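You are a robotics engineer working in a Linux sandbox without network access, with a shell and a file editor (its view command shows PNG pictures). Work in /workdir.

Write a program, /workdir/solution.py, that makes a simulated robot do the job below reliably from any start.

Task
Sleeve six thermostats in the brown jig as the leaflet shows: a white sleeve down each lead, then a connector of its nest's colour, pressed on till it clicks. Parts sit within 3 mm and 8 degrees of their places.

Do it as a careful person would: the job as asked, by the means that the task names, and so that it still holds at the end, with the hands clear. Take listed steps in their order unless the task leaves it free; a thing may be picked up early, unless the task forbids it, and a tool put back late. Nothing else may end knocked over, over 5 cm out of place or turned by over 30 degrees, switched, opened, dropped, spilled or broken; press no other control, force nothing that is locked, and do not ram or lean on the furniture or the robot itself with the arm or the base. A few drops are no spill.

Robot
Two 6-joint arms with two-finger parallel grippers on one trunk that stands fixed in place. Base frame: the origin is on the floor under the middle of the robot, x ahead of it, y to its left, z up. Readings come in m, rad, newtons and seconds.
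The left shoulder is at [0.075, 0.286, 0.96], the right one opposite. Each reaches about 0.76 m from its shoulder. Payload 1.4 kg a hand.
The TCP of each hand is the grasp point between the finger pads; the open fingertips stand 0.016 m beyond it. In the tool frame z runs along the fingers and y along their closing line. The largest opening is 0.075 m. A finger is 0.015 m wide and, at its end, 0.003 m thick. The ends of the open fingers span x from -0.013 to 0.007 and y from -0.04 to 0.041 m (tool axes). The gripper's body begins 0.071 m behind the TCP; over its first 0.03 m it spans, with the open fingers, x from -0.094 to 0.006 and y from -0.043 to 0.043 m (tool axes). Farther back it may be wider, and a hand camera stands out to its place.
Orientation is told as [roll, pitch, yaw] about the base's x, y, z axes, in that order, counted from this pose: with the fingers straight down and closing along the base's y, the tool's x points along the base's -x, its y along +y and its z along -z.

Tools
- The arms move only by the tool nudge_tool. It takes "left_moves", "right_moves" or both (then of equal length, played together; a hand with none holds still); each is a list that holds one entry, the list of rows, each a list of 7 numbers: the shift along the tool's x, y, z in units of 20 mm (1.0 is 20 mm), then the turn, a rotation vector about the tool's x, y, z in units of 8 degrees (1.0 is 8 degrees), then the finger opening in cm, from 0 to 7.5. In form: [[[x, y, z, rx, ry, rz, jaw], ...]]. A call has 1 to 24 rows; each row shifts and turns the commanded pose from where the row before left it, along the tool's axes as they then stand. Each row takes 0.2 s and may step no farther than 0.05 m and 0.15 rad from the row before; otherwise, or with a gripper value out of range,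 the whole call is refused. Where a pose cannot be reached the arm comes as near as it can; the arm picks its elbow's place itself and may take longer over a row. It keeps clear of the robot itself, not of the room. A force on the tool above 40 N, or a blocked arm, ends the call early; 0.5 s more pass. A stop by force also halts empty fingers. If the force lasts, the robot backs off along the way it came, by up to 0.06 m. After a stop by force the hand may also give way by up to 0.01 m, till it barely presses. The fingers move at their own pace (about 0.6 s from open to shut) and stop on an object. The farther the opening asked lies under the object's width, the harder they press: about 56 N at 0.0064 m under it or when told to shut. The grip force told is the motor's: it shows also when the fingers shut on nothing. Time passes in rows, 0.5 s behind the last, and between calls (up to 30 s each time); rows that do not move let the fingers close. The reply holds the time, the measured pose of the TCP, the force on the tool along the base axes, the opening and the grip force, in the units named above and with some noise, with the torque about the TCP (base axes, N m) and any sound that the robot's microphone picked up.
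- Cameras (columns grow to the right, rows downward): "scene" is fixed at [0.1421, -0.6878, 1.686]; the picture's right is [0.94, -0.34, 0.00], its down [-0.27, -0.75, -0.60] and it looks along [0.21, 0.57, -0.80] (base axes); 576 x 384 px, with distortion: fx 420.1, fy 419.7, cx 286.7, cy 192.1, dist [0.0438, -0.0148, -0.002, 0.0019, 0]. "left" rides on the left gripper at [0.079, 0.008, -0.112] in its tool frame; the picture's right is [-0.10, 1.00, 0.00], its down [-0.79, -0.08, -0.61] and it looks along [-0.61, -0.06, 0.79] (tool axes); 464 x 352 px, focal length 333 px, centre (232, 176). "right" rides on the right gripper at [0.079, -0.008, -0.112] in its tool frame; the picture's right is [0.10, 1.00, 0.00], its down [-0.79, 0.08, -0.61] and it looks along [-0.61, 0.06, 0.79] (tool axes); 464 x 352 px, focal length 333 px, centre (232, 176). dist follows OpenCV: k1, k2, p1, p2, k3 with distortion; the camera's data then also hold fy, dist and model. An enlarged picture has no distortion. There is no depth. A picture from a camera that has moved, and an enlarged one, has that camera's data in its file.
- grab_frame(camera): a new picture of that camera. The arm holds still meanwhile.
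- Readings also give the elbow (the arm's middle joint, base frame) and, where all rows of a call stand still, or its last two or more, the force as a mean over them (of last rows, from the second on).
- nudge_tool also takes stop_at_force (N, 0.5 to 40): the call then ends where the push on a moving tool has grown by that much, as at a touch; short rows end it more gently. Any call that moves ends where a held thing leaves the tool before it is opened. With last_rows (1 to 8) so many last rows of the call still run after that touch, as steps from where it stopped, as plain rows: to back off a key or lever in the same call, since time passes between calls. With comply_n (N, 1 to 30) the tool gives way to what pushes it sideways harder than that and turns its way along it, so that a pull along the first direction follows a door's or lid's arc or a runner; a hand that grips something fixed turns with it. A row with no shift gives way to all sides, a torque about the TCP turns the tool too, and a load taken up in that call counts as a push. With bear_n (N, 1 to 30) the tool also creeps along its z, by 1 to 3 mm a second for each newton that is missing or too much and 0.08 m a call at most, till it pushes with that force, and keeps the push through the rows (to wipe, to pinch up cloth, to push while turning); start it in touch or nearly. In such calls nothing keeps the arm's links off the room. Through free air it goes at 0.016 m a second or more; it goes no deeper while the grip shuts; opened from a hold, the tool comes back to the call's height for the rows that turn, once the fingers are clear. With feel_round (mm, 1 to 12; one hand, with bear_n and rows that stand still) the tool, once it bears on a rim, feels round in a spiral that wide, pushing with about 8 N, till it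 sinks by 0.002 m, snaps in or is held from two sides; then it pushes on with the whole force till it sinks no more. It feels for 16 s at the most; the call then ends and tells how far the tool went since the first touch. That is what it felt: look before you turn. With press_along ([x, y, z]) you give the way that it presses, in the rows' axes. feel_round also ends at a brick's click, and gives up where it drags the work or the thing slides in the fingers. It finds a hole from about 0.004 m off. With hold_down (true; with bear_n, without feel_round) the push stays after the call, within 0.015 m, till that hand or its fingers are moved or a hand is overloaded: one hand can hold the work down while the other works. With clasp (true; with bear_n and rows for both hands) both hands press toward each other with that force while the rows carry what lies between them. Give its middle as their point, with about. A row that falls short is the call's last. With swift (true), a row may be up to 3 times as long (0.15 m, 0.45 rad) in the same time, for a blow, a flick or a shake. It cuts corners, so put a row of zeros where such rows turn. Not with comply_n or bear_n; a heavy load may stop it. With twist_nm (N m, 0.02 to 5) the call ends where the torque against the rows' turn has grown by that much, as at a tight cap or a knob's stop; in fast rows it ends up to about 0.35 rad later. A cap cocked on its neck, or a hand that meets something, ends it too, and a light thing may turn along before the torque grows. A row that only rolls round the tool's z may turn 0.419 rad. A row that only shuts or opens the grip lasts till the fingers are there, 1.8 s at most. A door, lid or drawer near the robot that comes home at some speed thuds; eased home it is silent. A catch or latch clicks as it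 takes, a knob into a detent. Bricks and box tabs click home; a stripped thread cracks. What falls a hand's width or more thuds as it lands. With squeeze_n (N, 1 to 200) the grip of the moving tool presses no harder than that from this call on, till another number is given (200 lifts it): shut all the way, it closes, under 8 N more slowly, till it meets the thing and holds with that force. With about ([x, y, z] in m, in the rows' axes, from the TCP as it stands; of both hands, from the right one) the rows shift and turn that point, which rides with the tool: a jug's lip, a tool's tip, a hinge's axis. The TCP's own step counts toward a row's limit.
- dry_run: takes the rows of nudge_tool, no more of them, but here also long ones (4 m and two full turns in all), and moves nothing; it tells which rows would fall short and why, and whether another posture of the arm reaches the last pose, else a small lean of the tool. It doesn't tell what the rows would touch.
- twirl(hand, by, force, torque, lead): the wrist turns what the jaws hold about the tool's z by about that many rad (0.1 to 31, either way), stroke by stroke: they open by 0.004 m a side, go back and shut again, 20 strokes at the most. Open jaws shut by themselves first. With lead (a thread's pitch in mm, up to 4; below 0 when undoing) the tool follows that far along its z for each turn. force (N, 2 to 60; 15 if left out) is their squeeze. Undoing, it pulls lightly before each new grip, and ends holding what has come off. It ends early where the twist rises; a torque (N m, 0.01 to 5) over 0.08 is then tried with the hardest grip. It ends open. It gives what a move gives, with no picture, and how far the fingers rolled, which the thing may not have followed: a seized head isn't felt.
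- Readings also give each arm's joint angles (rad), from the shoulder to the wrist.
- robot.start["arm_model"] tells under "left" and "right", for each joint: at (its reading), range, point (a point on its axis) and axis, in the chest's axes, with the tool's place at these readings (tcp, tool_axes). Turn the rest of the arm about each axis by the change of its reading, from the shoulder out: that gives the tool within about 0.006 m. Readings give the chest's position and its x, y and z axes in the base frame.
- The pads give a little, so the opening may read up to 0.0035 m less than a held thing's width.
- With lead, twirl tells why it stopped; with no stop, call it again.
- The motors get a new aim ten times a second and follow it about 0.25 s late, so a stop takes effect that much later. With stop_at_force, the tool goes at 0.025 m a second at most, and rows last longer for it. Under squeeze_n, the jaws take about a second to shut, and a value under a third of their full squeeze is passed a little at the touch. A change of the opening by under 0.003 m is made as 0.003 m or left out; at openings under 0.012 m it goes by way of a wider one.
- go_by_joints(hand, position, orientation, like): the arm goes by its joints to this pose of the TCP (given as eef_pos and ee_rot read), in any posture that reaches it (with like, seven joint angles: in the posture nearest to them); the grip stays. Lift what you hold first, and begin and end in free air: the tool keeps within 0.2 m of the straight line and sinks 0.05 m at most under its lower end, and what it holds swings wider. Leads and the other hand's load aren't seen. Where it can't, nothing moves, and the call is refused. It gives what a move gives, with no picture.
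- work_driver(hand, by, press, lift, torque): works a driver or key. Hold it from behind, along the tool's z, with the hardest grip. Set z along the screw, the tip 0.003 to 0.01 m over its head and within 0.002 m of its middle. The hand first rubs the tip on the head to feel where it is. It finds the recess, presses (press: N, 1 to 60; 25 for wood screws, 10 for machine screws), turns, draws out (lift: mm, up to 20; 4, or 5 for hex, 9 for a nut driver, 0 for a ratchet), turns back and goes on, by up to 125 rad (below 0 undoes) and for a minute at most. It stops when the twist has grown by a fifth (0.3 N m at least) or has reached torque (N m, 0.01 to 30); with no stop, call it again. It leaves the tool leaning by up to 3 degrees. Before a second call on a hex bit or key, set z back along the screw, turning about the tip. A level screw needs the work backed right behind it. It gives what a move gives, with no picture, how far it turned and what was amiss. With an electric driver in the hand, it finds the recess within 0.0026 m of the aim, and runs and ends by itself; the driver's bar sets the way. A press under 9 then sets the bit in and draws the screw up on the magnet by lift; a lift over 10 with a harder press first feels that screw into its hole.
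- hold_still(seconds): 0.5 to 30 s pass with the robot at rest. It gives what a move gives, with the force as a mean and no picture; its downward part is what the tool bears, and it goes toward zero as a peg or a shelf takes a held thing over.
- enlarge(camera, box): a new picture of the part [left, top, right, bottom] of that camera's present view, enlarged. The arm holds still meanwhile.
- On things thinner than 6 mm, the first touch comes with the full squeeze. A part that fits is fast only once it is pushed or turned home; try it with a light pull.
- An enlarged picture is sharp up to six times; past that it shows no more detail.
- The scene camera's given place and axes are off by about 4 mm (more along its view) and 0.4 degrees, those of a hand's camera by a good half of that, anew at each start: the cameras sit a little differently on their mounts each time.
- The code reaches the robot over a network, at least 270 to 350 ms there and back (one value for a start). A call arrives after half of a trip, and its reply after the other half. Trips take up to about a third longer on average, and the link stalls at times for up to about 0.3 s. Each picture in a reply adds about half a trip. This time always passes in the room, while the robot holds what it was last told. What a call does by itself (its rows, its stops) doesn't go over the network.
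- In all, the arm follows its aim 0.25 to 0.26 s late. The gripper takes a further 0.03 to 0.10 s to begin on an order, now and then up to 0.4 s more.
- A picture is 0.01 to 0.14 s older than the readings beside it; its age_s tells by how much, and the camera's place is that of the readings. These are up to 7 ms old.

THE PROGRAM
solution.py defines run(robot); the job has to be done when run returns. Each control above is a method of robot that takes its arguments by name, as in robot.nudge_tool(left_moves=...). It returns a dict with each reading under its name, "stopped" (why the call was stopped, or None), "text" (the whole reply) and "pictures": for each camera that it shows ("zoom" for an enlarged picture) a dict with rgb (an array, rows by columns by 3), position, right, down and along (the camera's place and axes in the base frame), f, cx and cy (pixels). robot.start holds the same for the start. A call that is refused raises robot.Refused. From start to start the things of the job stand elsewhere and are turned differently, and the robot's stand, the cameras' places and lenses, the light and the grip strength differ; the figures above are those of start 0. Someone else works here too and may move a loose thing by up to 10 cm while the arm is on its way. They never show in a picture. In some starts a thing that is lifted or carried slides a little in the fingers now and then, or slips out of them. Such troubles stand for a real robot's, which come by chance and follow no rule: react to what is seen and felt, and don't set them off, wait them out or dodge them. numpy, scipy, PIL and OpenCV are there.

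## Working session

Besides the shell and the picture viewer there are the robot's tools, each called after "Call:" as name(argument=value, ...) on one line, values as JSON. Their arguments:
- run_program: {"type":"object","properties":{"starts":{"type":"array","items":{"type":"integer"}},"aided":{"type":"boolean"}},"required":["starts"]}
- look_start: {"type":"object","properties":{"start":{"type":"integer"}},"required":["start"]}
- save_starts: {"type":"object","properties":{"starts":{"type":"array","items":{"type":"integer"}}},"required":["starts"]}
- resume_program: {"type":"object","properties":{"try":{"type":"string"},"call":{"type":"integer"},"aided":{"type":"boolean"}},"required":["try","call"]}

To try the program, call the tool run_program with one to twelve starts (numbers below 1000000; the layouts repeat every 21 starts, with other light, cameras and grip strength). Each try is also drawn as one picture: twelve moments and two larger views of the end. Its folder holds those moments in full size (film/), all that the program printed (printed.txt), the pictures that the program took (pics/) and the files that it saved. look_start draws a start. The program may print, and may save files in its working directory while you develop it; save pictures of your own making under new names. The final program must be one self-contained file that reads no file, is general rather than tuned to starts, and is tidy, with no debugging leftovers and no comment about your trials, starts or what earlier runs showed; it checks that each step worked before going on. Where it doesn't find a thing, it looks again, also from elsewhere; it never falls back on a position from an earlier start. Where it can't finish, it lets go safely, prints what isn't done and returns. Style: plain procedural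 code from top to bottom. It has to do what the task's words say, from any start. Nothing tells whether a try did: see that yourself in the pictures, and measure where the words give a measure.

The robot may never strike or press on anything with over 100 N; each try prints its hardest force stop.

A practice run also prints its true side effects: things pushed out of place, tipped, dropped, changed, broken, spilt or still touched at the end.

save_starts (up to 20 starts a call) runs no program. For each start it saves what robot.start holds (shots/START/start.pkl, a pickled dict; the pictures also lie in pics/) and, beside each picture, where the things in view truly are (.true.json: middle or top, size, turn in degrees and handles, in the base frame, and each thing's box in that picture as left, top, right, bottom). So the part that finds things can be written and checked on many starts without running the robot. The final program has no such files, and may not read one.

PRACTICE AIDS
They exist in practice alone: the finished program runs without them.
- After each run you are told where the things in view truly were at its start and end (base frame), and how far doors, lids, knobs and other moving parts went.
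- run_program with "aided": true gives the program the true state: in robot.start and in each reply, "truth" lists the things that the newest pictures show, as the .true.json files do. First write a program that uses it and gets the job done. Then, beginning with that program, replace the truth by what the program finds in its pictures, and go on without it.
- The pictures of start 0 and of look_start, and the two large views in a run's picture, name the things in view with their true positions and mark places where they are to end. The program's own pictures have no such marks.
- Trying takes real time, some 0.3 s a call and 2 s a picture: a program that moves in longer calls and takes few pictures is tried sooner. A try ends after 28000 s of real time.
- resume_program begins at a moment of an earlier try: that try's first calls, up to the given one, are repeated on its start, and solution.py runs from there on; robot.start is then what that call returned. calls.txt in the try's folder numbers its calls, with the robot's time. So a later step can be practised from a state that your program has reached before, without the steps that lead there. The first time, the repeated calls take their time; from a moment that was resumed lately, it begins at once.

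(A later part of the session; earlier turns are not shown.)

```bash
cd /workdir && cat src/00_head.py src/10_geom.py src/20_kin.py src/25_room.py
```

```text
"""Sleeve six thermostats in the brown jig.

The thermostats go into the nests, then a sleeve down each lead, then a connector of the
nest's colour onto each lead. Lengths are in metres. Places are told in a frame that is
tied to the jig as the scene camera sees it; the arms' readings are corrected to that frame.
"""
import pickle, time, traceback #dbg
import cv2
import numpy as np
from scipy import ndimage
from scipy.spatial.transform import Rotation

MM = 0.001
DEG = np.pi / 180
UP = np.array([0.0, 0.0, 1.0])
TOOL_DOWN = np.diag([-1.0, 1.0, -1.0])
SIDES = ("right", "left")
COLOURS = ("red", "yellow", "blue")

TABLE = 0.74
JIG_TOP = TABLE + 14 * MM
NEST_FLOOR = TABLE + 9 * MM
HOLDER_TOP = TABLE + 20 * MM
NEST_Y = (2.5 - np.arange(6)) * 48 * MM
HOLDER_SLEEVES = np.array([(x, y, 0) for x in (22, 66) for y in (42, 0, -42)]) * MM
HOLDER_HOLES = np.array([(x, y, 0) for x in (-24, -66) for y in (42, 0, -42)]) * MM

# What is known of the room and of the two arms; filled in by run.
world = {}
arms = {}


class Trouble(Exception):
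    """A step did not work out and may be tried anew."""
def log(*a): #dbg
    print("%6.1f" % world.get("clock", 0), *[np.round(x, 2) if isinstance(x, (float, np.ndarray)) else x for x in a], flush=True) #dbg


# ---------------------------------------------------------------- geometry

def norm(v):
    return np.linalg.norm(v, axis=-1)


def unit(v):
    return v / np.maximum(norm(v), 1e-12)[..., None]


def dot(a, b):
    return np.sum(a * b, axis=-1)


def flat(v):
    return v * np.array([1.0, 1.0, 0.0])


def turn(vector):
    return Rotation.from_rotvec(vector).as_matrix()


def turn_of(matrix):
    return Rotation.from_matrix(matrix).as_rotvec()


def yawed(angle):
    return turn(np.multiply.outer(angle, UP))


def heading(v):
    return np.arctan2(v[..., 1], v[..., 0])


def wrap(angle):
    return (angle + np.pi) % (2 * np.pi) - np.pi


def tool_axes(yaw, pitch):
    """Tool axes with the fingers leaning by pitch from straight down toward the heading yaw."""
    return yawed(yaw) @ turn(np.multiply.outer(pitch, [0.0, -1.0, 0.0])) @ TOOL_DOWN


def placed(frame, points):
    """Points of a frame (origin, axes) in the coordinates that the frame is told in."""
    return frame[0] + np.asarray(points) @ frame[1].T


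def local(frame, points):
    return (np.asarray(points) - frame[0]) @ frame[1]


def jacobian(function, x, step=1e-5):
    value = function(x)
    return value, np.stack([(function(x + e) - value) / step for e in np.eye(len(x)) * step], -1)


# ---------------------------------------------------------------- kinematics

def new_arm(side, start):
    model = start["arm_model"][side]
    moving = [0, 1, 3, 4, 5, 6]
    chest = np.array(start["chest position"])
    points = np.array(model["point"])[moving] + chest
    axes = unit(np.array(model["axis"])[moving])
    tcp = np.array(model["tcp"]) + chest
    frame = Rotation.from_matrix(np.array(model["tool_axes"]).T).as_matrix()
    wrist = points[4] + axes[4] * dot(points[5] - points[4], axes[4])
    arm = dict(side=side, base=flat(points[0]) + UP * points[1][2], wrist=frame.T @ (wrist - tcp),
               links=(norm(flat(points[1] - points[0])), norm(points[2] - points[1]),
                      norm(points[3] - points[2]), norm(wrist - points[3])),
               jaw=0.075, load=None, errors=np.zeros(len(ERROR_SPREAD)), sightings=[], slack=0.0, parked=False, parking=False,
               shift=np.zeros(3), white=np.ones(3))
    across = np.cross(UP, unit(flat(wrist - arm["base"])))
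    senses = np.sign(dot(axes, np.array([UP, across, across, across, np.cross(wrist - points[3], across), frame[:, 2]])))
    limits = (np.array(model["range"])[moving] - np.array(model["at"])[moving][:, None]) * senses[:, None]
    arm["limits"] = np.sort(limits + posture(arm, tcp, frame)[0][:, None], axis=1)
    camera = start["pictures"][side]
    lens = frame.T @ np.stack([camera["right"], camera["down"], camera["along"]], 1)
    arm["mount"] = (local((tcp, frame), camera["position"]), Rotation.from_matrix(lens).as_matrix())
    return arm


def posture(arm, p, axes):
    """Joint angles for tool poses, how far each is beyond the arm's length, and where the joints lie."""
    reach, upper, fore, link = arm["links"]
    wrist = p + axes @ arm["wrist"]
    out = unit(flat(wrist - arm["base"]))
    across = np.cross(UP, out)
    z = axes[..., 2]
    ahead = unit(z - dot(z, across)[..., None] * across)
    knuckle = wrist - link * ahead
    shoulder = arm["base"] + reach * out
    u, v = dot(knuckle - shoulder, out), (knuckle - shoulder)[..., 2]
    bend = np.arccos(np.clip((u * u + v * v - upper ** 2 - fore ** 2) / (2 * upper * fore), -1, 1))
    lift = np.arctan2(u, v) - np.arctan2(fore * np.sin(bend), upper + fore * np.cos(bend))
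    pitch = np.arctan2(dot(ahead, out), ahead[..., 2]) % (2 * np.pi) - lift - bend
    pivot = np.cross(ahead, across)
    roll = np.arctan2(dot(np.cross(axes[..., 0], pivot), z), -dot(pivot, axes[..., 0]))
    angles = np.stack([heading(out), lift, bend, pitch, np.arcsin(np.clip(dot(z, across), -1, 1)), roll], -1)
    elbow = shoulder + upper * (np.sin(lift)[..., None] * out + np.cos(lift)[..., None] * UP)
    joints = dict(shoulder=shoulder, elbow=elbow, knuckle=knuckle, wrist=wrist, across=across, pivot=pivot)
    return angles, np.hypot(u, v) - upper - fore, joints


def pose_at(arm, angles):
    reach, upper, fore, link = arm["links"]
    swing, lift, bend, pitch, side, roll = angles
    out = np.array([np.cos(swing), np.sin(swing), 0.0])
    across = np.cross(UP, out)
    along = [np.sin(a) * out + np.cos(a) * UP for a in np.cumsum([lift, bend, pitch])]
    z = np.cos(side) * along[2] + np.sin(side) * across
    x = turn(z * roll) @ np.cross(across, along[2])
    axes = np.stack([x, np.cross(z, x), z], 1)
    wrist = arm["base"] + reach * out + upper * along[0] + fore * along[1] + link * along[2]
    return wrist - axes @ arm["wrist"], axes


def joint_room(arm, p, axes):
    """Angle that is left to the nearest joint stop; below zero out of reach."""
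    angles, beyond, _ = posture(arm, p, axes)
    room = np.minimum(angles - arm["limits"][:, 0], arm["limits"][:, 1] - angles).min(-1)
    return np.minimum(room, -beyond * 12)


# ---------------------------------------------------------------- keeping clear

def finger_balls(opening):
    """Balls (x, y, z, radius) that fill the two fingers, in the tool's frame."""
    balls = []
    for z, thick in ((14.5, 3), (11, 3.6), (6, 4.4), (0, 5.3), (-8, 6.5), (-16, 9), (-26, 13), (-38, 18)):
        back = -21 + z + 0.7 * thick
        for x in np.linspace(7 - thick / 2, back, int((7 - back) / max(thick, 4.5)) + 2):
            balls += [(x, s * (opening / MM + thick) / 2, z, thick / 2) for s in (-1, 1)]
    return np.array(balls) * MM


def hand_balls(arm, opening):
    wide = opening / MM / 2 + 12
    balls = [(x, s * wide, -60, 13) for x in (-5, -26, -47, -68, -89) for s in (-1, 1)]
    balls += [(x, y, -85, 17) for x in (-9, -33, -57, -81) for y in (-30, 0, 30)]
    balls += [(-44, 0, z, 33) for z in (-115, -145, -175)]
    beside = arm["mount"][0][1] / MM
    balls += [(x, beside, -124, 8) for x in (0, 14, 28, 42, 56)] + [(85, beside, -121, 20)]
    return np.array(balls) * MM


def arm_balls(arm, p, axes, opening):
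    """Middles and radii of the balls that fill the hand and the links, for several poses."""
    hand = hand_balls(arm, opening)
    joints = posture(arm, p, axes)[2]
    links = [joints["wrist"] + 0.05 * joints["pivot"], joints["wrist"]]
    links += [joints["knuckle"] + t * (joints["elbow"] - joints["knuckle"]) for t in (0, 0.25, 0.5, 0.75, 1)]
    links += [(joints["elbow"] + joints["shoulder"]) / 2]
    middles = np.concatenate([p[:, None] + hand[:, :3] @ axes.transpose(0, 2, 1), np.stack(links, 1)], 1)
    return middles, np.r_[hand[:, 3], np.array([50, 38, 48, 42, 42, 42, 55, 45]) * MM]


def box_gap(points, frame, low, high):
    inside = local(frame, points)
    out = np.maximum(np.array(low) - inside, inside - np.array(high))
    return norm(np.maximum(out, 0)) + np.minimum(out.max(-1), 0)


def rod_gap(points, a, b, radius):
    t = np.clip((points - a) @ (b - a) / max(dot(b - a, b - a), 1e-12), 0, 1)
    return norm(points - a - t[..., None] * (b - a)) - radius


def room_gap(points, spare=()):
    """Distance from points to the bench and to what stands on it, but for the parts to be spared."""
    gap = points[..., 2] - TABLE
    for box in world["boxes"]:
        gap = np.minimum(gap, box_gap(points, *box))
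    low = points[..., 2] < TABLE + 0.2
    some, least = points[low], gap[low]
    for part in world["parts"]:
        if not part.get("held") and not any(part is other for other in spare):
            for rod in rods_of(part):
                least = np.minimum(least, rod_gap(some, *rod))
    gap[low] = least
    return gap


def clearance(arm, p, axes, opening, spare=(), alone=False):
    """Free room round the fingers with their load, and round the rest of the arm, for several poses."""
    p, axes = np.reshape(p, (-1, 3)), np.reshape(axes, (-1, 3, 3))
    fingers = finger_balls(opening)
    if arm["load"] is not None:
        fingers = np.vstack([fingers, arm["load"]])
    tips = p[:, None] + fingers[:, :3] @ axes.transpose(0, 2, 1)
    middles, radii = arm_balls(arm, p, axes, opening)
    near = (room_gap(tips, spare) - fingers[:, 3]).min(1)
    far = (room_gap(middles, spare) - radii).min(1)
    own = rod_gap(middles[:, :-3], arm["base"] - 0.07 * UP, arm["base"], 0.05) - radii[:-3]
    shoulder, elbow = (posture(arm, p, axes)[2][name][:, None] for name in ("shoulder", "elbow"))
    for t in (0.3, 0.55, 0.8):
        hand = norm(middles[:, :-8] - shoulder - t * (elbow - shoulder)) - radii[:-8] - 0.04
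        far = np.minimum(far, hand.min(1))
    far = np.minimum(far, own.min(1))
    if not alone:
        far = np.minimum(far, arms_gap(arm, p, axes, opening, other_arm(arm), tool_pose(other_arm(arm))) - 0.01)
    return near, far


def arms_gap(arm, p, axes, opening, other, other_pose):
    def balls(which, at, turned, jaw):
        middles, radii = arm_balls(which, at, turned, jaw)
        fingers = np.array([(x, s * (jaw / MM / 2 + 4), z, r) for x, z, r in ((0, 4, 14), (-14, -22, 24), (-44, -40, 20))
                            for s in (-1, 1)]) * MM
        tips = at[:, None] + fingers[:, :3] @ turned.transpose(0, 2, 1)
        return np.concatenate([middles, tips], 1), np.r_[radii, fingers[:, 3]]

    mine, my_radii = balls(arm, np.reshape(p, (-1, 3)), np.reshape(axes, (-1, 3, 3)), opening)
    theirs, their_radii = balls(other, other_pose[0][None], other_pose[1][None], other["jaw"])
    return (norm(mine[:, :, None] - theirs[0]) - my_radii[:, None] - their_radii).min((1, 2))


def lowest_point(arm, p, axes):
    p, axes = np.reshape(p, (-1, 3)), np.reshape(axes, (-1, 3, 3))
    balls = np.vstack([finger_balls(arm["jaw"]), hand_balls(arm, arm["jaw"])] + [arm["load"]] * (arm["load"] is not None))
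    return (p[:, None, 2] + axes[:, 2] @ balls[:, :3].T - balls[:, 3]).min(1)


def other_arm(arm):
    return arms["left" if arm["side"] == "right" else "right"]
```

```bash
cd /workdir && cat src/30_move.py src/40_see.py
```

```text
# ---------------------------------------------------------------- moving

# Spread of what makes the true hand differ from its reading: joint offsets, sag of the
# joints under the arm's weight, and the shift and tilt of the arm's foot.
ERROR_SPREAD = np.r_[np.full(6, 1.5 * DEG), np.full(4, 2.0 * DEG), np.full(3, 8 * MM), np.full(2, 0.3 * DEG)]
SWING_PLAY = 0.15 * DEG
CRUISE = TABLE + 0.135


def error_basis(arm, p, axes):
    """Shift and turn of the hand (6 rows) for each kind of error (columns)."""
    joints = posture(arm, p, axes)[2]
    across = joints["across"]
    hinges = [(UP, arm["base"]), (across, joints["shoulder"]), (across, joints["elbow"]), (across, joints["knuckle"]),
              (joints["pivot"], joints["wrist"]), (axes[:, 2], joints["wrist"])]
    columns = [np.r_[np.cross(axis, p - at), axis] for axis, at in hinges]
    weight = joints["wrist"] + 0.05 * axes[:, 2]
    columns += [columns[i] * dot(np.cross(weight - hinges[i][1], -UP), hinges[i][0]) / lever
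                for i, lever in ((1, 0.5), (2, 0.4), (3, 0.2), (4, 0.2))]
    columns += [np.r_[e, 0, 0, 0] for e in np.eye(3)]
    columns += [np.r_[np.cross(e, p - arm["base"]), e] for e in np.eye(3)[:2]]
    return np.array(columns).T


def pose_error(arm, p, axes):
    basis = error_basis(arm, p, axes)
    return basis @ arm["errors"] + basis[:, 0] * arm["slack"]


def follow_swing(arm, p, axes):
    """The arm trails its first motor by the play of the gear."""
    swing = heading(p + axes @ arm["wrist"] - arm["base"])
    arm["slack"] = np.clip(arm["slack"] - wrap(swing - arm.get("swing", swing)), -SWING_PLAY, SWING_PLAY)
    arm["swing"] = swing


def learn_errors(arm, reading, tool, information):
    """Fit the arm's errors to all the times that its camera saw where the hand truly was; the newest counts most."""
    basis = error_basis(arm, *reading)
    error = np.r_[tool[0] - reading[0], turn_of(tool[1] @ reading[1].T)] - basis[:, 0] * arm["slack"]
    to_camera = np.eye(6)
    to_camera[:3, 3:] = np.cross(np.eye(3), tool[1] @ arm["mount"][0]).T
    doubt = np.linalg.inv(to_camera.T @ information @ to_camera + np.diag(np.repeat([400.0, 4.0], 3)))
    arm["sightings"] = arm["sightings"][-40:] + [(basis, error, doubt)]
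    total, pull = np.diag(1 / ERROR_SPREAD ** 2), np.zeros(len(ERROR_SPREAD))
    for age, (basis, error, doubt) in enumerate(reversed(arm["sightings"])):
        weight = np.linalg.inv(doubt + np.diag(np.repeat([0.5 * MM, 0.15 * DEG], 3) ** 2) * (1 + age))
        total, pull = total + basis.T @ weight @ basis, pull + basis.T @ weight @ error
    arm["errors"] = np.linalg.solve(total, pull)


def true_pose(arm, reading):
    error = pose_error(arm, *reading)
    return reading[0] + error[:3], turn(error[3:]) @ reading[1]


def reading_for(arm, p, axes):
    error = pose_error(arm, p, axes)
    error = pose_error(arm, p - error[:3], turn(-error[3:]) @ axes)
    return p - error[:3], turn(-error[3:]) @ axes


def tool_pose(arm):
    return true_pose(arm, arm["reading"])


def take_readings(reply):
    world["clock"] = reply["clock"]
    for side, arm in arms.items():
        arm["reading"] = (np.array(reply[side + "_eef_pos"]),
                          Rotation.from_euler("xyz", reply[side + "_ee_rot"]).as_matrix() @ TOOL_DOWN)
        follow_swing(arm, *arm["reading"])
        arm["opening"] = reply[side + "_opening"]
        arm["force"] = np.array(reply[side + "_contact_force"])


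def play(arm, poses, rest=0, **options):
    """Send the commanded pose through these poses, told as readings. Returns the last reply."""
    rows = []
    for p, axes in poses:
        at, frame = arm["aim"]
        rows.append([*local(arm["aim"], p) / 0.02, *turn_of(frame.T @ axes) / (8 * DEG), arm["jaw"] * 100])
        arm["aim"] = (p, axes)
    for p, axes in poses[:-2]:
        follow_swing(arm, p, axes)
    rows += [[0, 0, 0, 0, 0, 0, arm["jaw"] * 100]] * rest
    for first in range(0, len(rows), 24):
        moves = {arm["side"] + "_moves": [np.array(rows[first:first + 24], float).tolist()]}
        reply = world["robot"].nudge_tool(**moves, **options)
        take_readings(reply)
        if reply["stopped"]:
            log("STOPPED", arm["side"], reply["stopped"], arm["force"]) #dbg
            arm["aim"] = arm["reading"]
            break
    return reply


def straight(start, goal, pace=0.03, swing=0.12):
    spin = turn_of(goal[1] @ start[1].T)
    count = int(max(norm(goal[0] - start[0]) / pace, norm(spin) / swing)) + 1
    return [(start[0] + t * (goal[0] - start[0]), turn(t * spin) @ start[1]) for t in np.arange(1, count + 1) / count]


def by_joints(arm, start, goal):
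    first, last = posture(arm, *start)[0], posture(arm, *goal)[0]
    count = 2
    while True:
        poses = [pose_at(arm, first + t * (last - first)) for t in np.linspace(0, 1, count + 1)]
        excess = max(max(norm(b[0] - a[0]) / 0.04, norm(turn_of(b[1] @ a[1].T)) / 0.14) for a, b in zip(poses, poses[1:]))
        if excess <= 1:
            return poses[1:]
        count = int(count * excess) + 1


def stacked(poses):
    return np.array([pose[0] for pose in poses]), np.array([pose[1] for pose in poses])


def raised(arm, pose, height):
    """A pose above this one with all of the hand above the height, drawn in and leant as the joints need."""
    p, axes = pose
    out = unit(flat(p - arm["base"]))
    choices = [(pull, lean) for pull in np.arange(0, 0.21, 0.02) for lean in np.arange(-30, 41, 10) * DEG]
    choices.sort(key=lambda c: c[0] + 0.1 * abs(c[1]))
    turned = turn(np.array([lean * np.cross(out, UP) for _, lean in choices])) @ axes
    points = np.array([p - pull * out for pull, _ in choices])
    points[:, 2] += np.maximum(height - lowest_point(arm, points, turned), 0)
    good = np.flatnonzero(joint_room(arm, points, turned) > min(0.06, joint_room(arm, p, axes) - 0.001))
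    return (points[good[0]], turned[good[0]]) if len(good) else None


def way_is_free(arm, start, poses, spare):
    """The way must keep its distance; it may be as close to things as its two ends are."""
    p, axes = stacked([start] + poses)
    p, axes = np.vstack([p, (p[1:] + p[:-1]) / 2]), np.vstack([axes, axes[1:]])
    ends = [0, len(poses)]
    room = joint_room(arm, p, axes)
    if room.min() < min(0.02, room[ends].min() - 0.001):
        return False
    near, far = clearance(arm, p, axes, arm["jaw"], spare)
    return near.min() > min(0.006, near[ends].min() - 0.001) and far.min() > min(0.01, far[ends].min() - 0.001)


def find_way(arm, start, goal, spare):
    if norm(goal[0] - start[0]) < 0.07 and norm(turn_of(goal[1] @ start[1].T)) < 0.5:
        if way_is_free(arm, start, straight(start, goal), spare):
            return straight(start, goal)
    swings = [posture(arm, *pose)[0][0] for pose in (start, goal)]
    tucked = [[], [pose_at(arm, [np.mean(swings), 0.1, 1.5, 1.0, 0, 0])],
              [pose_at(arm, [swing, -0.4, 1.8, 1.0, 0, 0]) for swing in swings]]
    for between in tucked:
        for height in (CRUISE, CRUISE + 0.04, CRUISE + 0.1):
            above = [raised(arm, pose, height) for pose in (start, goal)]
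            if above[0] is None or above[1] is None:
                continue
            stops = [above[0]] + between + [above[1]]
            middle = sum((by_joints(arm, a, b) for a, b in zip(stops, stops[1:])), [])
            poses = straight(start, above[0], 0.025) + [above[0]] + middle + [above[1]] + straight(above[1], goal, 0.025)
            if lowest_point(arm, *stacked(middle)).min() > CRUISE - 0.012 and way_is_free(arm, start, poses, spare):
                return poses
    return None


def travel(arm, p, axes, spare=()):
    """Take the hand to a pose through free air, over the top of the things on the bench."""
    arm["aim"] = arm["reading"]
    poses = find_way(arm, tool_pose(arm), (p, axes), spare)
    if poses is None and not other_arm(arm)["parked"] and not arm["parking"]:
        park(other_arm(arm))
        poses = find_way(arm, tool_pose(arm), (p, axes), spare)
    if poses is None:
        raise Trouble("no free way for the %s arm" % arm["side"])
    arm["parked"] = False
    readings = [arm["aim"]]
    for pose in poses:
        readings += straight(readings[-1], reading_for(arm, *pose), 0.048, 0.148)
    readings = readings[1:-1] + straight(readings[-2], readings[-1], 0.008, 0.05)
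    for attempt in range(3):
        if play(arm, readings, 1)["stopped"]:
            raise Trouble("the %s arm was stopped on its way" % arm["side"])
        goal = arm["aim"]
        if norm(goal[0] - arm["reading"][0]) < 6 * MM and norm(turn_of(goal[1] @ arm["reading"][1].T)) < 2 * DEG:
            return
        log("off goal", arm["side"], (goal[0] - arm["reading"][0]) / MM, turn_of(goal[1] @ arm["reading"][1].T) / DEG) #dbg
        arm["aim"] = arm["reading"]
        readings = straight(arm["aim"], goal)
    raise Trouble("the %s arm did not get to its goal" % arm["side"])


def park(arm):
    """Fold the arm up to its own side, out of the way of the other one and of the scene camera."""
    if arm["parked"]:
        return
    arm["parking"] = True
    try:
        travel(arm, *pose_at(arm, [np.sign(arm["base"][1]) * 0.9, -0.5, 1.9, 1.2, 0, 0]))
    finally:
        arm["parking"] = False
    arm["parked"] = True


def step(arm, shift=np.zeros(3), spin=np.zeros(3), about=None, pace=0.01, rest=0, **options):
    """Shift the commanded pose, and turn it about a point."""
    p, axes = arm["aim"]
    lever = np.zeros(3) if about is None else tool_pose(arm)[0] - about
    goal = (p + shift + turn(spin) @ lever - lever, turn(spin) @ axes)
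    return play(arm, straight(arm["aim"], goal, pace), rest, **options)


def set_jaw(arm, opening, **options):
    arm["jaw"] = opening
    return play(arm, [], 1, **options)


# ---------------------------------------------------------------- pictures

def project(view, points):
    inside = local(view["pose"], points)
    return view["centre"] + view["f"] * inside[..., :2] / np.maximum(inside[..., 2:], 1e-3)


def rays(view, pixels):
    slope = (np.asarray(pixels, float) - view["centre"]) / view["f"]
    return unit(np.concatenate([slope, np.ones_like(slope[..., :1])], -1) @ view["pose"][1].T)


def on_level(view, pixels, height):
    ray = rays(view, pixels)
    return view["pose"][0] + ray * (height - view["pose"][0][2]) / np.minimum(ray[..., 2:], -1e-6)


def pixels_per_metre(view, point):
    return view["f"] / local(view["pose"], point)[..., 2]


def in_picture(view, pixels, margin=2):
    size = np.array(view["rgb"].shape[1::-1])
    return np.all((pixels >= margin) & (pixels <= size - 1 - margin), -1)


def sample(image, pixels, outside=0.0):
    shape = pixels.shape[:-1]
    count = int(np.prod(shape))
    padded = np.zeros((-(-count // 1000) * 1000, 2), np.float32)
    padded[:count] = np.clip(pixels.reshape(-1, 2), -9, 9999)
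    values = cv2.remap(image, padded.reshape(-1, 1000, 2), None, cv2.INTER_LINEAR, borderValue=(outside,) * 3)
    return values.reshape((-1,) + image.shape[2:])[:count].reshape(shape + image.shape[2:])


def ramp(x, low, high):
    return np.clip((x - low) / (high - low), 0, 1)


def new_view(picture, white, pose=None):
    """A picture with its camera, and how much each pixel has of the colours that matter."""
    rgb = picture["rgb"].astype(np.float32) * white.astype(np.float32)
    logs = np.log(cv2.GaussianBlur(rgb, (0, 0), 0.6) + 8)
    warm, cold = logs[..., 0] - logs[..., 1], logs[..., 2] - logs[..., 1]
    lens = np.stack([picture["right"], picture["down"], picture["along"]], 1)
    view = dict(rgb=rgb, grey=rgb.mean(2), warm=warm, cold=cold, f=picture["f"], arm=None,
                centre=np.array([picture["cx"], picture["cy"]]) - 0.5,
                pose=pose or (np.array(picture["position"]), Rotation.from_matrix(lens).as_matrix()),
                red=ramp(warm + cold, 0.35, 0.7), blue=ramp(cold - warm, 0.35, 0.7),
                yellow=ramp(-cold - 1.5 * warm, 0.1, 0.35), free=np.ones(rgb.shape[:2], np.float32))
    view["brown"] = ramp(warm, 0.14, 0.3) * (1 - view["red"]) * (1 - view["yellow"])
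    return view


def camera_pose(arm, tool):
    return placed(tool, arm["mount"][0] + arm["shift"]), tool[1] @ arm["mount"][1]


def tool_of(arm, camera, shift):
    axes = camera[1] @ arm["mount"][1].T
    return camera[0] - axes @ (arm["mount"][0] + shift), axes


def finger_outlines(opening):
    corners = [(7, 16, 3), (-6, 16, 3), (7, -12, 7), (-34, -12, 7), (7, -55, 25), (-95, -50, 25)]
    for sign in (-1, 1):
        for rows in (corners[:4], corners[2:]):
            yield np.array([(x, sign * (opening / MM / 2 + y), z) for x, z, thick in rows for y in (0, thick)]) * MM
    yield np.array([(x, y, z) for x in (7, -95) for y in (-65, 65) for z in (-60, -80)]) * MM


def hand_view(arm, picture):
    view = new_view(picture, arm["white"])
    view["reading"] = tool_of(arm, view["pose"], np.zeros(3))
    tool = true_pose(arm, view["reading"])
    view["pose"], view["arm"] = camera_pose(arm, tool), arm
    for outline in finger_outlines(arm["opening"]):
        hull = cv2.convexHull(np.clip(project(view, placed(tool, outline)), -9999, 9999).astype(np.int32))
        cv2.fillConvexPoly(view["free"], hull, 0.0)
    view["free"] = cv2.erode(view["free"], np.ones((2 * int(view["f"] / 200) + 1,) * 2, np.uint8))
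    return view


def look(arm, point=None, zoom=1.0):
    """A picture from a hand's camera, or from the scene camera if arm is None, enlarged about a point."""
    name = arm["side"] if arm else "scene"
    whole = world["robot"].start["pictures"][name]
    size = np.array(whole["rgb"].shape[1::-1])
    middle = size / 2
    if point is not None:
        pose = camera_pose(arm, tool_pose(arm)) if arm else world["scene"]
        middle = project(dict(pose=pose, f=whole["f"], centre=np.array([whole["cx"], whole["cy"]])), point)
    span = np.round(size / zoom)
    corner = np.clip(np.round(middle - span / 2), 0, size - span)
    if arm and zoom == 1:
        picture = world["robot"].grab_frame(camera=name)["pictures"][name]
    else:
        picture = world["robot"].enlarge(camera=name, box=[int(x) for x in (*corner, *(corner + span))])["pictures"]["zoom"]
    view = hand_view(arm, picture) if arm else new_view(picture, world["white"], world["scene"])
    keep(view, picture) #dbg
    return view
def keep(view, picture): #dbg
    world["shots"] = view["n"] = world.get("shots", 0) + 1 #dbg
    arm = view["arm"] #dbg
    pickle.dump(dict(picture=picture, pose=view["pose"], reading=view.get("reading"), clock=world.get("clock"), arm=arm and {k: v for k, v in arm.items() if k != "sightings"}, world={k: v for k, v in world.items() if k != "robot"}), open("v%03d.pkl" % view["n"], "wb")) #dbg


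def white_balance(rgb):
    """Gains that make the bench grey; it fills most of a picture of the work."""
    pixels = rgb.reshape(-1, 3).astype(float) + 8
    cast = np.median(np.log(pixels / pixels[:, 1:2]), axis=0)
    return np.exp(-cast)


def fit_edges(view, outline, x, spread, reaches, image=None):
    """Fit the numbers x so that the outline comes to lie on edges of the picture.

    outline(x) gives pixels (n, 2, 2): points and their neighbours along the edge. spread is how far x
    may be off, reaches how far (pixels) an edge is sought in each round. Returns x, its information
    matrix, and for each point how far it lies from its edge (inf with no edge, nan if out of sight).
    """
    image = cv2.GaussianBlur(view["rgb"] if image is None else image, (0, 0), 0.7)
    image = image.reshape(image.shape[:2] + (-1,))
    first, prior = np.array(x, float), np.diag(1 / np.square(spread))
    x = first.copy()
    for reach in reaches:
        pixels = outline(x)
        along = unit(pixels[:, 1] - pixels[:, 0])
        normal = np.stack([-along[:, 1], along[:, 0]], 1)
        offsets = np.arange(-reach - 1, reach + 1.01, 0.25)
        line = pixels[:, :1] + normal[:, None] * offsets[:, None]
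        profile = np.mean([sample(image, line + t * along[:, None]) for t in (-1, 0, 1)], 0).reshape(len(line), len(offsets), -1)
        slope = norm(profile[:, 8:] - profile[:, :-8]) * (1 - 0.3 * (offsets[4:-4] / reach) ** 2)
        best = slope.argmax(1)
        found, strength = offsets[4:-4][best], slope.max(1)
        seen = (sample(view["free"], pixels[:, 0] + normal * found[:, None]) > 0.99) & in_picture(view, pixels[:, 0], 4)
        usable = seen * ramp(strength, 5, 20) * (best > 0) * (best < slope.shape[1] - 1)
        slopes = jacobian(lambda y: dot(outline(y)[:, 0], normal), x)[1]
        change = np.zeros(len(x))
        for width in np.geomspace(reach, max(reach / 4, 0.5), 6):
            weights = usable / (1 + ((found - slopes @ change) / width) ** 2) ** 2 / (1 + width) ** 2
            information = (slopes.T * weights) @ slopes
            change = np.linalg.solve(information + prior, slopes.T @ (weights * found) + prior @ (first - x))
        x = x + change
    miss = np.where(usable > 0.2, abs(found - slopes @ change), np.inf)
    return x, information, np.where(seen, miss, np.nan)


def edge_line(a, b, count):
    points = np.array(a) + np.linspace(0.1, 0.9, count)[:, None] * (np.array(b) - np.array(a))
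    return np.stack([points, points + 0.1 * MM * unit(np.array(b) - np.array(a))], 1)


def edge_box(x, y, z, counts):
    """Edges of a level rectangle; counts are the points on a side along x and on one along y."""
    lines = [edge_line((x[0], at, z), (x[1], at, z), counts[0]) for at in y]
    return np.vstack(lines + [edge_line((at, y[0], z), (at, y[1], z), counts[1]) for at in x])


def edge_ring(middle, radius, count):
    angles = np.arange(count)[:, None] * 2 * np.pi / count + np.array([0, 0.02])
    return np.array(middle) + radius * np.stack([np.cos(angles), np.sin(angles), 0 * angles], -1)
```

```bash
cd /workdir && cat src/50_bench.py src/60_parts.py
```

```text
# ---------------------------------------------------------------- the jig and the holder

# The jig's frame lies in its top, amid the nests; y runs along the row, the coloured dots lie at -x.
DOTS = np.array([(-21 * MM, y, 0) for y in NEST_Y])
JIG_EDGES = np.vstack([edge_box((-32 * MM, 24 * MM), (-156 * MM, 156 * MM), 0, (8, 50))]
                      + [edge_box((-9.6 * MM, 9.6 * MM), (y - 15.6 * MM, y + 15.6 * MM), 0, (5, 7)) for y in NEST_Y]
                      + [edge_ring(middle, 7 * MM, 16) for middle in DOTS])
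HOLDER_EDGES = np.vstack([edge_box((-84 * MM, 84 * MM), (-62 * MM, 62 * MM), 0, (24, 18))]
                         + [edge_ring(middle, 5.3 * MM, 12) for middle in HOLDER_HOLES])


def grid(xs, ys, z=0.0):
    return np.stack(np.broadcast_arrays(np.asarray(xs)[:, None], np.asarray(ys)[None], z), -1)


def level_frame(x, height):
    return np.array([x[0], x[1], height]), yawed(x[2])


def jig_score(view, pixels_of):
    """How well the picture shows the jig where pixels_of puts the points of the jig's frame."""
    def mean(name, points):
        return sample(view[name] * view["free"], pixels_of(points.reshape(-1, 3))).mean(-1)

    ys = np.linspace(-150, 150, 26) * MM
    score = mean("brown", grid(np.array([-8, 12, 20]) * MM, ys))
    score = score - mean("brown", grid(np.array([-44, 36]) * MM, ys))
    score = score - 0.3 * mean("brown", grid(np.array([-20, 0, 20]) * MM, np.array([-172, 172]) * MM))
    for middle, colour in zip(DOTS, world.get("colours", [None] * 6)):
        spot = middle + grid(np.array([-3, 3]) * MM, np.array([-3, 3]) * MM)
        score = score + (mean(colour, spot) if colour else sum(mean(name, spot) for name in COLOURS)) / 4
    return score


def find_jig(view):
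    """Place and heading of the jig, sought all over the bench in front of the robot, or None."""
    xs, ys = np.arange(0.1, 0.9, 0.004), np.arange(-0.8, 0.8, 0.004)
    brown = sample(view["brown"] * view["free"], project(view, grid(xs, ys, JIG_TOP)))
    square = grid(np.arange(-50, 51) * 0.004, np.arange(-50, 51) * 0.004)
    guesses = []
    for angle in np.arange(0, 180, 3) * DEG:
        across, along = np.abs(square @ yawed(angle))[..., :2].transpose(2, 0, 1)
        inside = (across < 0.028) & (along < 0.156)
        around = (across < 0.05) & (along < 0.19) & ~inside
        match = cv2.filter2D(brown, -1, (inside / inside.sum() - around / around.sum()).astype(np.float32),
                             borderType=cv2.BORDER_CONSTANT)
        i, j = np.unravel_index(match.argmax(), match.shape)
        guesses.append((match[i, j], xs[i], ys[j], angle))
    quality, x, y, angle = max(guesses)
    if quality < 0.25:
        return None
    near = np.array([(*(np.array([x, y, 0]) + yawed(a) @ [u, v, 0])[:2], a) for a in angle + np.array([-2, 0, 2, 178, 180, 182]) * DEG
                     for u in np.arange(-12, 13, 3) * MM for v in np.arange(-72, 73, 3) * MM])
    origins = np.c_[near[:, :2], np.full(len(near), JIG_TOP)]
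    score = jig_score(view, lambda points: project(view, origins[:, None] + points @ yawed(near[:, 2]).transpose(0, 2, 1)))
    return near[score.argmax()] if score.max() > 0.9 else None


def fit_level(view, edges, x, height, reaches):
    x, _, miss = fit_edges(view, lambda y: project(view, placed(level_frame(y, height), edges)), x,
                           (0.01, 0.01, 0.05), reaches)
    return x, np.mean(miss < 1.2)


def dot_colours(view):
    spots = project(view, placed(world["jig"], DOTS[:, None] + edge_ring((0, 0, 0), 5 * MM, 12)[:, 0]))
    return np.array([sample(view[name] * view["free"], spots).mean(1) for name in COLOURS]).T


def find_holder(view):
    """Place and heading of the holder, found by its six white sleeves, or None."""
    size = 2 * int(8 * MM * pixels_per_metre(view, world["jig"][0])) + 3
    pale = cv2.GaussianBlur(view["rgb"].min(2), (0, 0), 0.8)
    ridge = cv2.dilate(ramp(cv2.morphologyEx(pale, cv2.MORPH_TOPHAT, np.ones((size, size), np.uint8)), 25, 80),
                       np.ones((3, 3), np.uint8))
    xs, ys = np.arange(-0.2, 0.25, 0.002), np.arange(-0.55, 0.55, 0.002)
    feet = placed(world["jig"], grid(xs, ys, HOLDER_TOP - JIG_TOP))
    standing = np.mean([sample(ridge, project(view, feet + h * UP)) for h in np.arange(4, 50, 5) * MM], 0)
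    standing -= 0.5 * np.mean([sample(ridge, project(view, feet + h * UP)) for h in np.array([-12, -7, 57, 62]) * MM], 0)
    match = np.mean([ndimage.shift(standing, -offset[:2] / 0.002, order=1) for offset in HOLDER_SLEEVES], 0)
    if match.max() < 0.45:
        return None
    return np.r_[feet[np.unravel_index(match.argmax(), match.shape)][:2], heading(world["jig"][1][:, 0])]


def moved_camera(view, x):
    return dict(view, pose=(view["pose"][0] + x[:3], turn(x[3:]) @ view["pose"][1]))


def locate_camera(view, doubt=1.5 * DEG):
    """Correct a hand picture's camera pose by the jig in it. Tells whether that worked."""
    pixels = view["f"] * doubt
    reach = np.arange(-1, 1.01, min(0.25, view["f"] / 110 / pixels)) * pixels
    shifts = grid(reach, reach)[..., :2].reshape(-1, 1, 2)
    guesses = []
    for roll in np.arange(-(doubt // (2 * DEG)), doubt // (2 * DEG) + 1) * 2 * DEG:
        rolled = moved_camera(view, np.r_[0, 0, 0, roll * view["pose"][1][:, 2]])
        score = jig_score(view, lambda points: project(rolled, placed(world["jig"], points)) + shifts)
        score -= 0.02 * norm(shifts[:, 0]) / pixels
        swing = np.cross(rays(rolled, view["centre"] + shifts[score.argmax(), 0]), rolled["pose"][1][:, 2])
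        guesses.append((score.max(), roll, turn_of(turn(swing) @ turn(roll * view["pose"][1][:, 2]))))
    score, _, spin = max(guesses)
    x = np.r_[0, 0, 0, spin if score > 0.3 else np.zeros(3)]
    edges = placed(world["jig"], JIG_EDGES)
    edges = edges[in_picture(view, project(moved_camera(view, x), edges[:, 0]), -20)]
    if len(edges) < 40:
        return False
    scale = view["f"] / 333
    x, information, miss = fit_edges(view, lambda y: project(moved_camera(view, y), edges), x, np.r_[[0.01] * 3, [doubt] * 3],
                                     (8 * scale, 5 * scale, 3 * scale, 2 + scale / 2, 2))
    hits = np.sum(miss < 0.8 + 0.2 * scale)
    view["fit"] = (hits, np.sum(~np.isnan(miss)), x) #dbg
    if hits < 40 or hits < 0.5 * np.sum(~np.isnan(miss)):
        return False
    view["pose"], view["located"] = moved_camera(view, x)["pose"], True
    learn_errors(view["arm"], view["reading"], tool_of(view["arm"], view["pose"], view["arm"]["shift"]), information)
    return True


def calibrate_camera(arm):
    """Find how the camera sits on its mount, from the open fingertips against the light wall."""
    view = look(arm, tool_pose(arm)[0], 1.7)
    tool = true_pose(arm, view["reading"])
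    tips = placed(tool, [(6 * MM, s * (arm["opening"] / 2 + 1.2 * MM), 15.7 * MM) for s in (-1, 1)])
    grey = cv2.GaussianBlur(view["grey"], (0, 0), 0.7)
    seen = []
    for u, v in project(view, tips).astype(int):
        left, top = max(u - 36, 0), max(v - 40, 0)
        patch = cv2.resize(grey[top:v + 50, left:u + 36], None, fx=4, fy=4, interpolation=cv2.INTER_CUBIC)
        wall, finger = np.median(patch[:40]), np.percentile(patch, 5)
        labels = ndimage.label(patch < (wall + finger) / 2)[0]
        rows, columns = np.nonzero(labels == np.bincount(labels[-1], minlength=2)[1:].argmax() + 1)
        if wall < 1.6 * finger + 15 or len(rows) < 2000 or rows.min() < 8:
            return False
        end = rows < rows.min() + 10
        seen.append((np.array([columns[end].mean(), rows.min() - 0.5]) - 1.5) / 4 + (left, top))
    shift = np.zeros(3)
    for _ in range(3):
        miss, slopes = jacobian(lambda x: (project(view, tips - tool[1] @ x) - seen).ravel(), shift)
        shift -= np.linalg.lstsq(slopes, miss, rcond=None)[0]
    log("mount", arm["side"], shift / MM, miss) #dbg
    if norm(shift) > 9 * MM or norm(miss) > 4:
        return False
    arm["shift"] = arm["shift"] + shift
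    return True


def rods_of(part):
    return []


# ---------------------------------------------------------------- the parts in pictures

def block(x, y, z):
    return np.array([(a, b, c) for a in x for b in y for c in z]) * MM


def spindle(profile, x=0, y=0):
    """Points round a turned shape, given as pairs of height and radius in mm."""
    return np.vstack([edge_ring((x, y, z), radius, 16)[:, 0] for z, radius in profile]) * MM


# A thermostat's frame lies amid its foot, x toward the grey screw. A connector's or a sleeve's lies in its lower
# end, z along it. Shapes are convex solids in drawing order: points, whether they have the part's colour, and
# for those that can hide the rest, the side from which they do.
LEAD_TOP, LEAD_RADIUS = 94 * MM, 1.2 * MM
SLEEVE_LENGTH, SLEEVE_RADIUS = 66 * MM, 2.5 * MM
CONNECTOR_LENGTH, CONNECTOR_RADIUS = 26 * MM, 4.5 * MM
SHAPES = dict(
    thermostat=[(block((-13, 13), (-6.5, 6.5), (5.5, 7)), 1, None),
                (block((-8, 4), (6.3, 7.6), (5, 8)), 1, None),
                (block((-2, 10), (-7.6, -6.3), (5, 8)), 1, None),
                (block((-14, -13), (-4.7, 4.7), (2, 7)), 1, None),
                (spindle([(7, 2), (8.5, 2)], 6, -1), 0, None),
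                (spindle([(10, 1.2), (94, 1.2)]), 0, None),
                (block((-15, 15), (8.3, 9), (0, 9)), 0, (0, 1, 0)),
                (block((-15, 15), (-9, -8.3), (0, 9)), 0, (0, -1, 0)),
                (block((14.3, 15), (-9, 9), (0, 9)), 0, (1, 0, 0))],
    connector=[(spindle([(0, 4.5), (17, 4.5), (20, 3.5)]), 1, None),
               (spindle([(20, 2), (24.5, 2), (26, 1.1)]), 0, (0, 0, 1))])
MIDDLES = dict(thermostat=7 * MM * UP, connector=10 * MM * UP, sleeve=33 * MM * UP)


def middle_of(part):
    return placed(part["frame"], MIDDLES[part["kind"]])


def moved_frame(frame, x, about):
    spin = turn(x[3:])
    return about + x[:3] + spin @ (frame[0] - about), spin @ frame[1]


def hull_distance(pixels, spots):
    """How far spots lie outside the convex hull of pixels."""
    hull = pixels[cv2.convexHull(pixels.astype(np.float32), returnPoints=False)[:, 0]]
    along = np.roll(hull, -1, 0) - hull
    real = norm(along) > 1e-3
    normals = unit(along[real]) @ np.array([[0.0, -1.0], [1.0, 0.0]])
    return (spots @ normals.T - dot(hull[real], normals)).max(-1, initial=-1e3)


def paint(patch, kind, frame):
    image = np.zeros(patch["image"].shape)
    eye = local(frame, patch["pose"][0])
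    for points, coloured, side in SHAPES[kind]:
        if side is None or dot(eye - points[0], np.array(side)) > 0:
            cover = np.clip(0.5 - hull_distance(project(patch, placed(frame, points)), patch["spots"]), 0, 1)
            image += cover * (coloured - image)
    return image


def colour_strength(view, colour):
    warm, cold = view["warm"], view["cold"]
    return {"red": warm + cold - 0.15, "blue": cold - warm, "yellow": -cold - 1.2 * warm}[colour]


def off_dots(view, colour):
    """Weights that leave out the fingers, and the jig's dots of this colour."""
    weights = view["free"].copy()
    for middle, name in zip(DOTS, world["colours"]):
        rim = placed(world["jig"], edge_ring(middle, 8.5 * MM, 20)[:, 0])
        if name == colour and local(view["pose"], rim)[:, 2].min() > 0.02:
            cv2.fillConvexPoly(weights, np.clip(project(view, rim), -9999, 9999).round().astype(np.int32), 0.0)
    return weights


def cut_patch(view, part, margin):
    """The part's surroundings in a picture, scaled down, as the share that each pixel has of the part's colour."""
    corners = project(view, placed(part["frame"], SHAPES[part["kind"]][0][0]))
    scale = pixels_per_metre(view, middle_of(part))
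    shrink = max(1, int(round(scale / 2600)))
    low = np.clip(corners.min(0) - margin * scale, 0, None).astype(int)
    high = np.minimum(corners.max(0) + margin * scale, view["rgb"].shape[1::-1]).astype(int)
    size = (high - low) // shrink
    if size.min() < 6:
        return None

    def shrunk(image):
        image = image[low[1]:low[1] + size[1] * shrink, low[0]:low[0] + size[0] * shrink]
        return image.reshape(size[1], shrink, size[0], shrink).mean((1, 3))

    weights = shrunk(view["free"] if part.get("held") else off_dots(view, part["colour"]))
    strength = colour_strength(view, part["colour"])
    inside = shrunk(strength)[(shrunk(view[part["colour"]]) > 0.5) & (weights > 0.5)]
    if len(inside) < 8:
        return None
    level = np.median(inside)
    return dict(pose=view["pose"], f=view["f"] / shrink, centre=(view["centre"] - low + 0.5) / shrink - 0.5,
                image=shrunk(ramp(strength, 0.25 * level, 0.6 * level)), weights=weights, level=level,
                scale=scale / shrink, spots=np.moveaxis(np.indices(size[::-1])[::-1], 0, -1).astype(float))


def freedom(shifts=(), turns=()):
    return np.array([np.r_[v, 0, 0, 0] for v in shifts] + [np.r_[0, 0, 0, v] for v in turns])


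ON_LEVEL = freedom(5 * MM * np.eye(3)[:2], [0.2 * UP])


def fit_part(views, part, ways, reach=3 * MM):
    """The part's frame that best explains the pictures, and how well it does (0 to 1).

    ways holds the shifts and turns by which it may be off.
    """
    patches = [cut_patch(view, part, reach + 4 * MM) for view in views]
    if any(patch is None for patch in patches):
        return part["frame"], 0.0
    x, about = np.zeros(len(ways)), middle_of(part)

    def painted(y):
        return [paint(patch, part["kind"], moved_frame(part["frame"], y @ ways, about)) for patch in patches]

    def misfit(y):
        return np.concatenate([(band * cv2.GaussianBlur((image - patch["image"]) * patch["weights"], (0, 0),
                                                        max(blur * patch["scale"], 0.6))).ravel()
                               for image, patch, band in zip(painted(y), patches, bands)])

    for blur in np.geomspace(reach / 1.5, 0.25 * MM, 6):
        bands = [ramp(cv2.GaussianBlur(image, (0, 0), max((blur + 0.5 * MM) * patch["scale"], 1)), 0, 0.05)
                 for image, patch in zip(painted(x), patches)]
        for _ in range(2):
            miss, slopes = jacobian(misfit, x, 2e-3)
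            x -= np.linalg.solve(slopes.T @ slopes + 0.5 * np.eye(len(x)), slopes.T @ miss + 0.5 * x).clip(-1, 1)
    shares = [np.sum(np.minimum(image, patch["image"]) * patch["weights"])
              / max(np.sum(np.maximum(image, patch["image"] * band) * patch["weights"]), 0.4 * image.sum(), 1)
              for image, patch, band in zip(painted(x), patches, bands)]
    return moved_frame(part["frame"], x @ ways, about), min(shares)


def across_view(view, point, direction=UP):
    """The direction square to both the line of sight and a rod."""
    return unit(np.cross(direction, point - view["pose"][0]))


def find_rod(view, a, b, radius, reach, slant):
    """How far a rod lies beside the line from a to b at both ends, and how clearly its two sides show (0 to 1)."""
    side, pitch = across_view(view, a, b - a), 0.05 * MM
    offsets = np.arange(-int((reach + radius + MM) / pitch), int((reach + radius + MM) / pitch) + 1) * pitch
    stations = np.linspace(0, 1, 60)
    pixels = project(view, a + stations[:, None, None] * (b - a) + offsets[:, None] * side)
    blur = max(0.1 * MM, 0.7 / pixels_per_metre(view, a)) / pitch
    strip = np.log(sample(view["rgb"], pixels) + 15)
    slope = norm(ndimage.gaussian_filter(strip, (1.2, blur, 0), order=(0, 1, 0))) * blur
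    visible = ndimage.minimum_filter((sample(view["free"], pixels) > 0.99) & in_picture(view, pixels), (5, int(6 * blur)))
    edge = slope / (slope + 0.03) * visible
    half = int(round(radius / pitch))
    pair = np.sqrt(np.roll(edge, half, 1) * np.roll(edge, -half, 1))
    usable = (np.roll(visible, half, 1) & np.roll(visible, -half, 1))[:, len(offsets) // 2]
    if usable.sum() < 8:
        return 0.0, 0.0, 0.0
    middle = stations[usable].mean()
    leans = np.arange(-int(slant / (2 * pitch)), int(slant / (2 * pitch)) + 1) * 2 * pitch
    places = np.flatnonzero(abs(offsets) <= reach)
    columns = places + np.round(np.multiply.outer(leans, stations[usable] - middle) / pitch).astype(int)[..., None]
    score = np.take_along_axis(pair[usable][None], columns.clip(0, len(offsets) - 1), 2).mean(1)
    weights = ramp(score, score.max() - 0.02, score.max())
    weights *= abs(places - places[score.max(0).argmax()]) < 0.5 * MM / pitch
    lean, place = weights.sum(1) @ leans / weights.sum(), weights.sum(0) @ offsets[places] / weights.sum()
    return place - middle * lean, place + (1 - middle) * lean, score.max()


def find_end(view, frame, radius, length, reach):
    """How far the lower end of a round part lies beside and above where it is thought to be, and how clearly it shows."""
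    foot, axis = frame[0], frame[1][:, 2]
    side = across_view(view, foot, axis)
    near = np.cross(axis, side) * np.sign(np.cross(axis, side) @ (view["pose"][0] - foot))
    underside = (view["pose"][0] - foot) @ axis < -0.1 * norm(view["pose"][0] - foot)
    angles = np.linspace(-1.3, 1.3, 16)[:, None, None] + np.array([0, 0.01])[:, None]
    arcs = [foot + radius * (np.sin(angles) * side + way * np.cos(angles) * near) for way in ((1, -1) if underside else (1,))]
    flanks = [edge_line(foot + way * radius * side, foot + way * radius * side + reaching * axis, 10)
              for reaching in (length, -4 * MM) for way in (-1, 1)]
    weights = np.r_[np.full(16 * len(arcs), 0.5 / 16 / len(arcs)), np.full(20, 0.5 / 20), np.full(20, -0.15 / 20)]
    pixels = project(view, np.vstack(arcs + flanks))
    along = unit(pixels[:, 1] - pixels[:, 0])
    steps = project(view, foot + MM * np.array([side, axis])) - project(view, foot)
    beside, above = (np.arange(-r, r + 1e-9, 0.15 * MM) for r in reach)
    shifts = grid(beside, above)[..., :2] / MM @ steps
    blur = max(0.8, 0.12 * MM * pixels_per_metre(view, foot))
    image = np.log(view["rgb"] + 15)
    slopes = [ndimage.gaussian_filter(image, (blur, blur, 0), order=order) * blur for order in ((0, 1, 0), (1, 0, 0))]
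    score = 0
    for pixel, way, weight in zip(pixels[:, 0], along, weights):
        slope = norm(sample(slopes[0], pixel + shifts) * way[1] - sample(slopes[1], pixel + shifts) * way[0])
        score = score + weight * slope / (slope + 0.04)
    i, j = np.unravel_index(score.argmax(), score.shape)
    peak = ramp(score, score.max() - 0.04, score.max()) * (norm(grid(beside - beside[i], above - above[j])) < 0.5 * MM)
    return peak.sum(1) @ beside / peak.sum(), peak.sum(0) @ above / peak.sum(), score.max()
```

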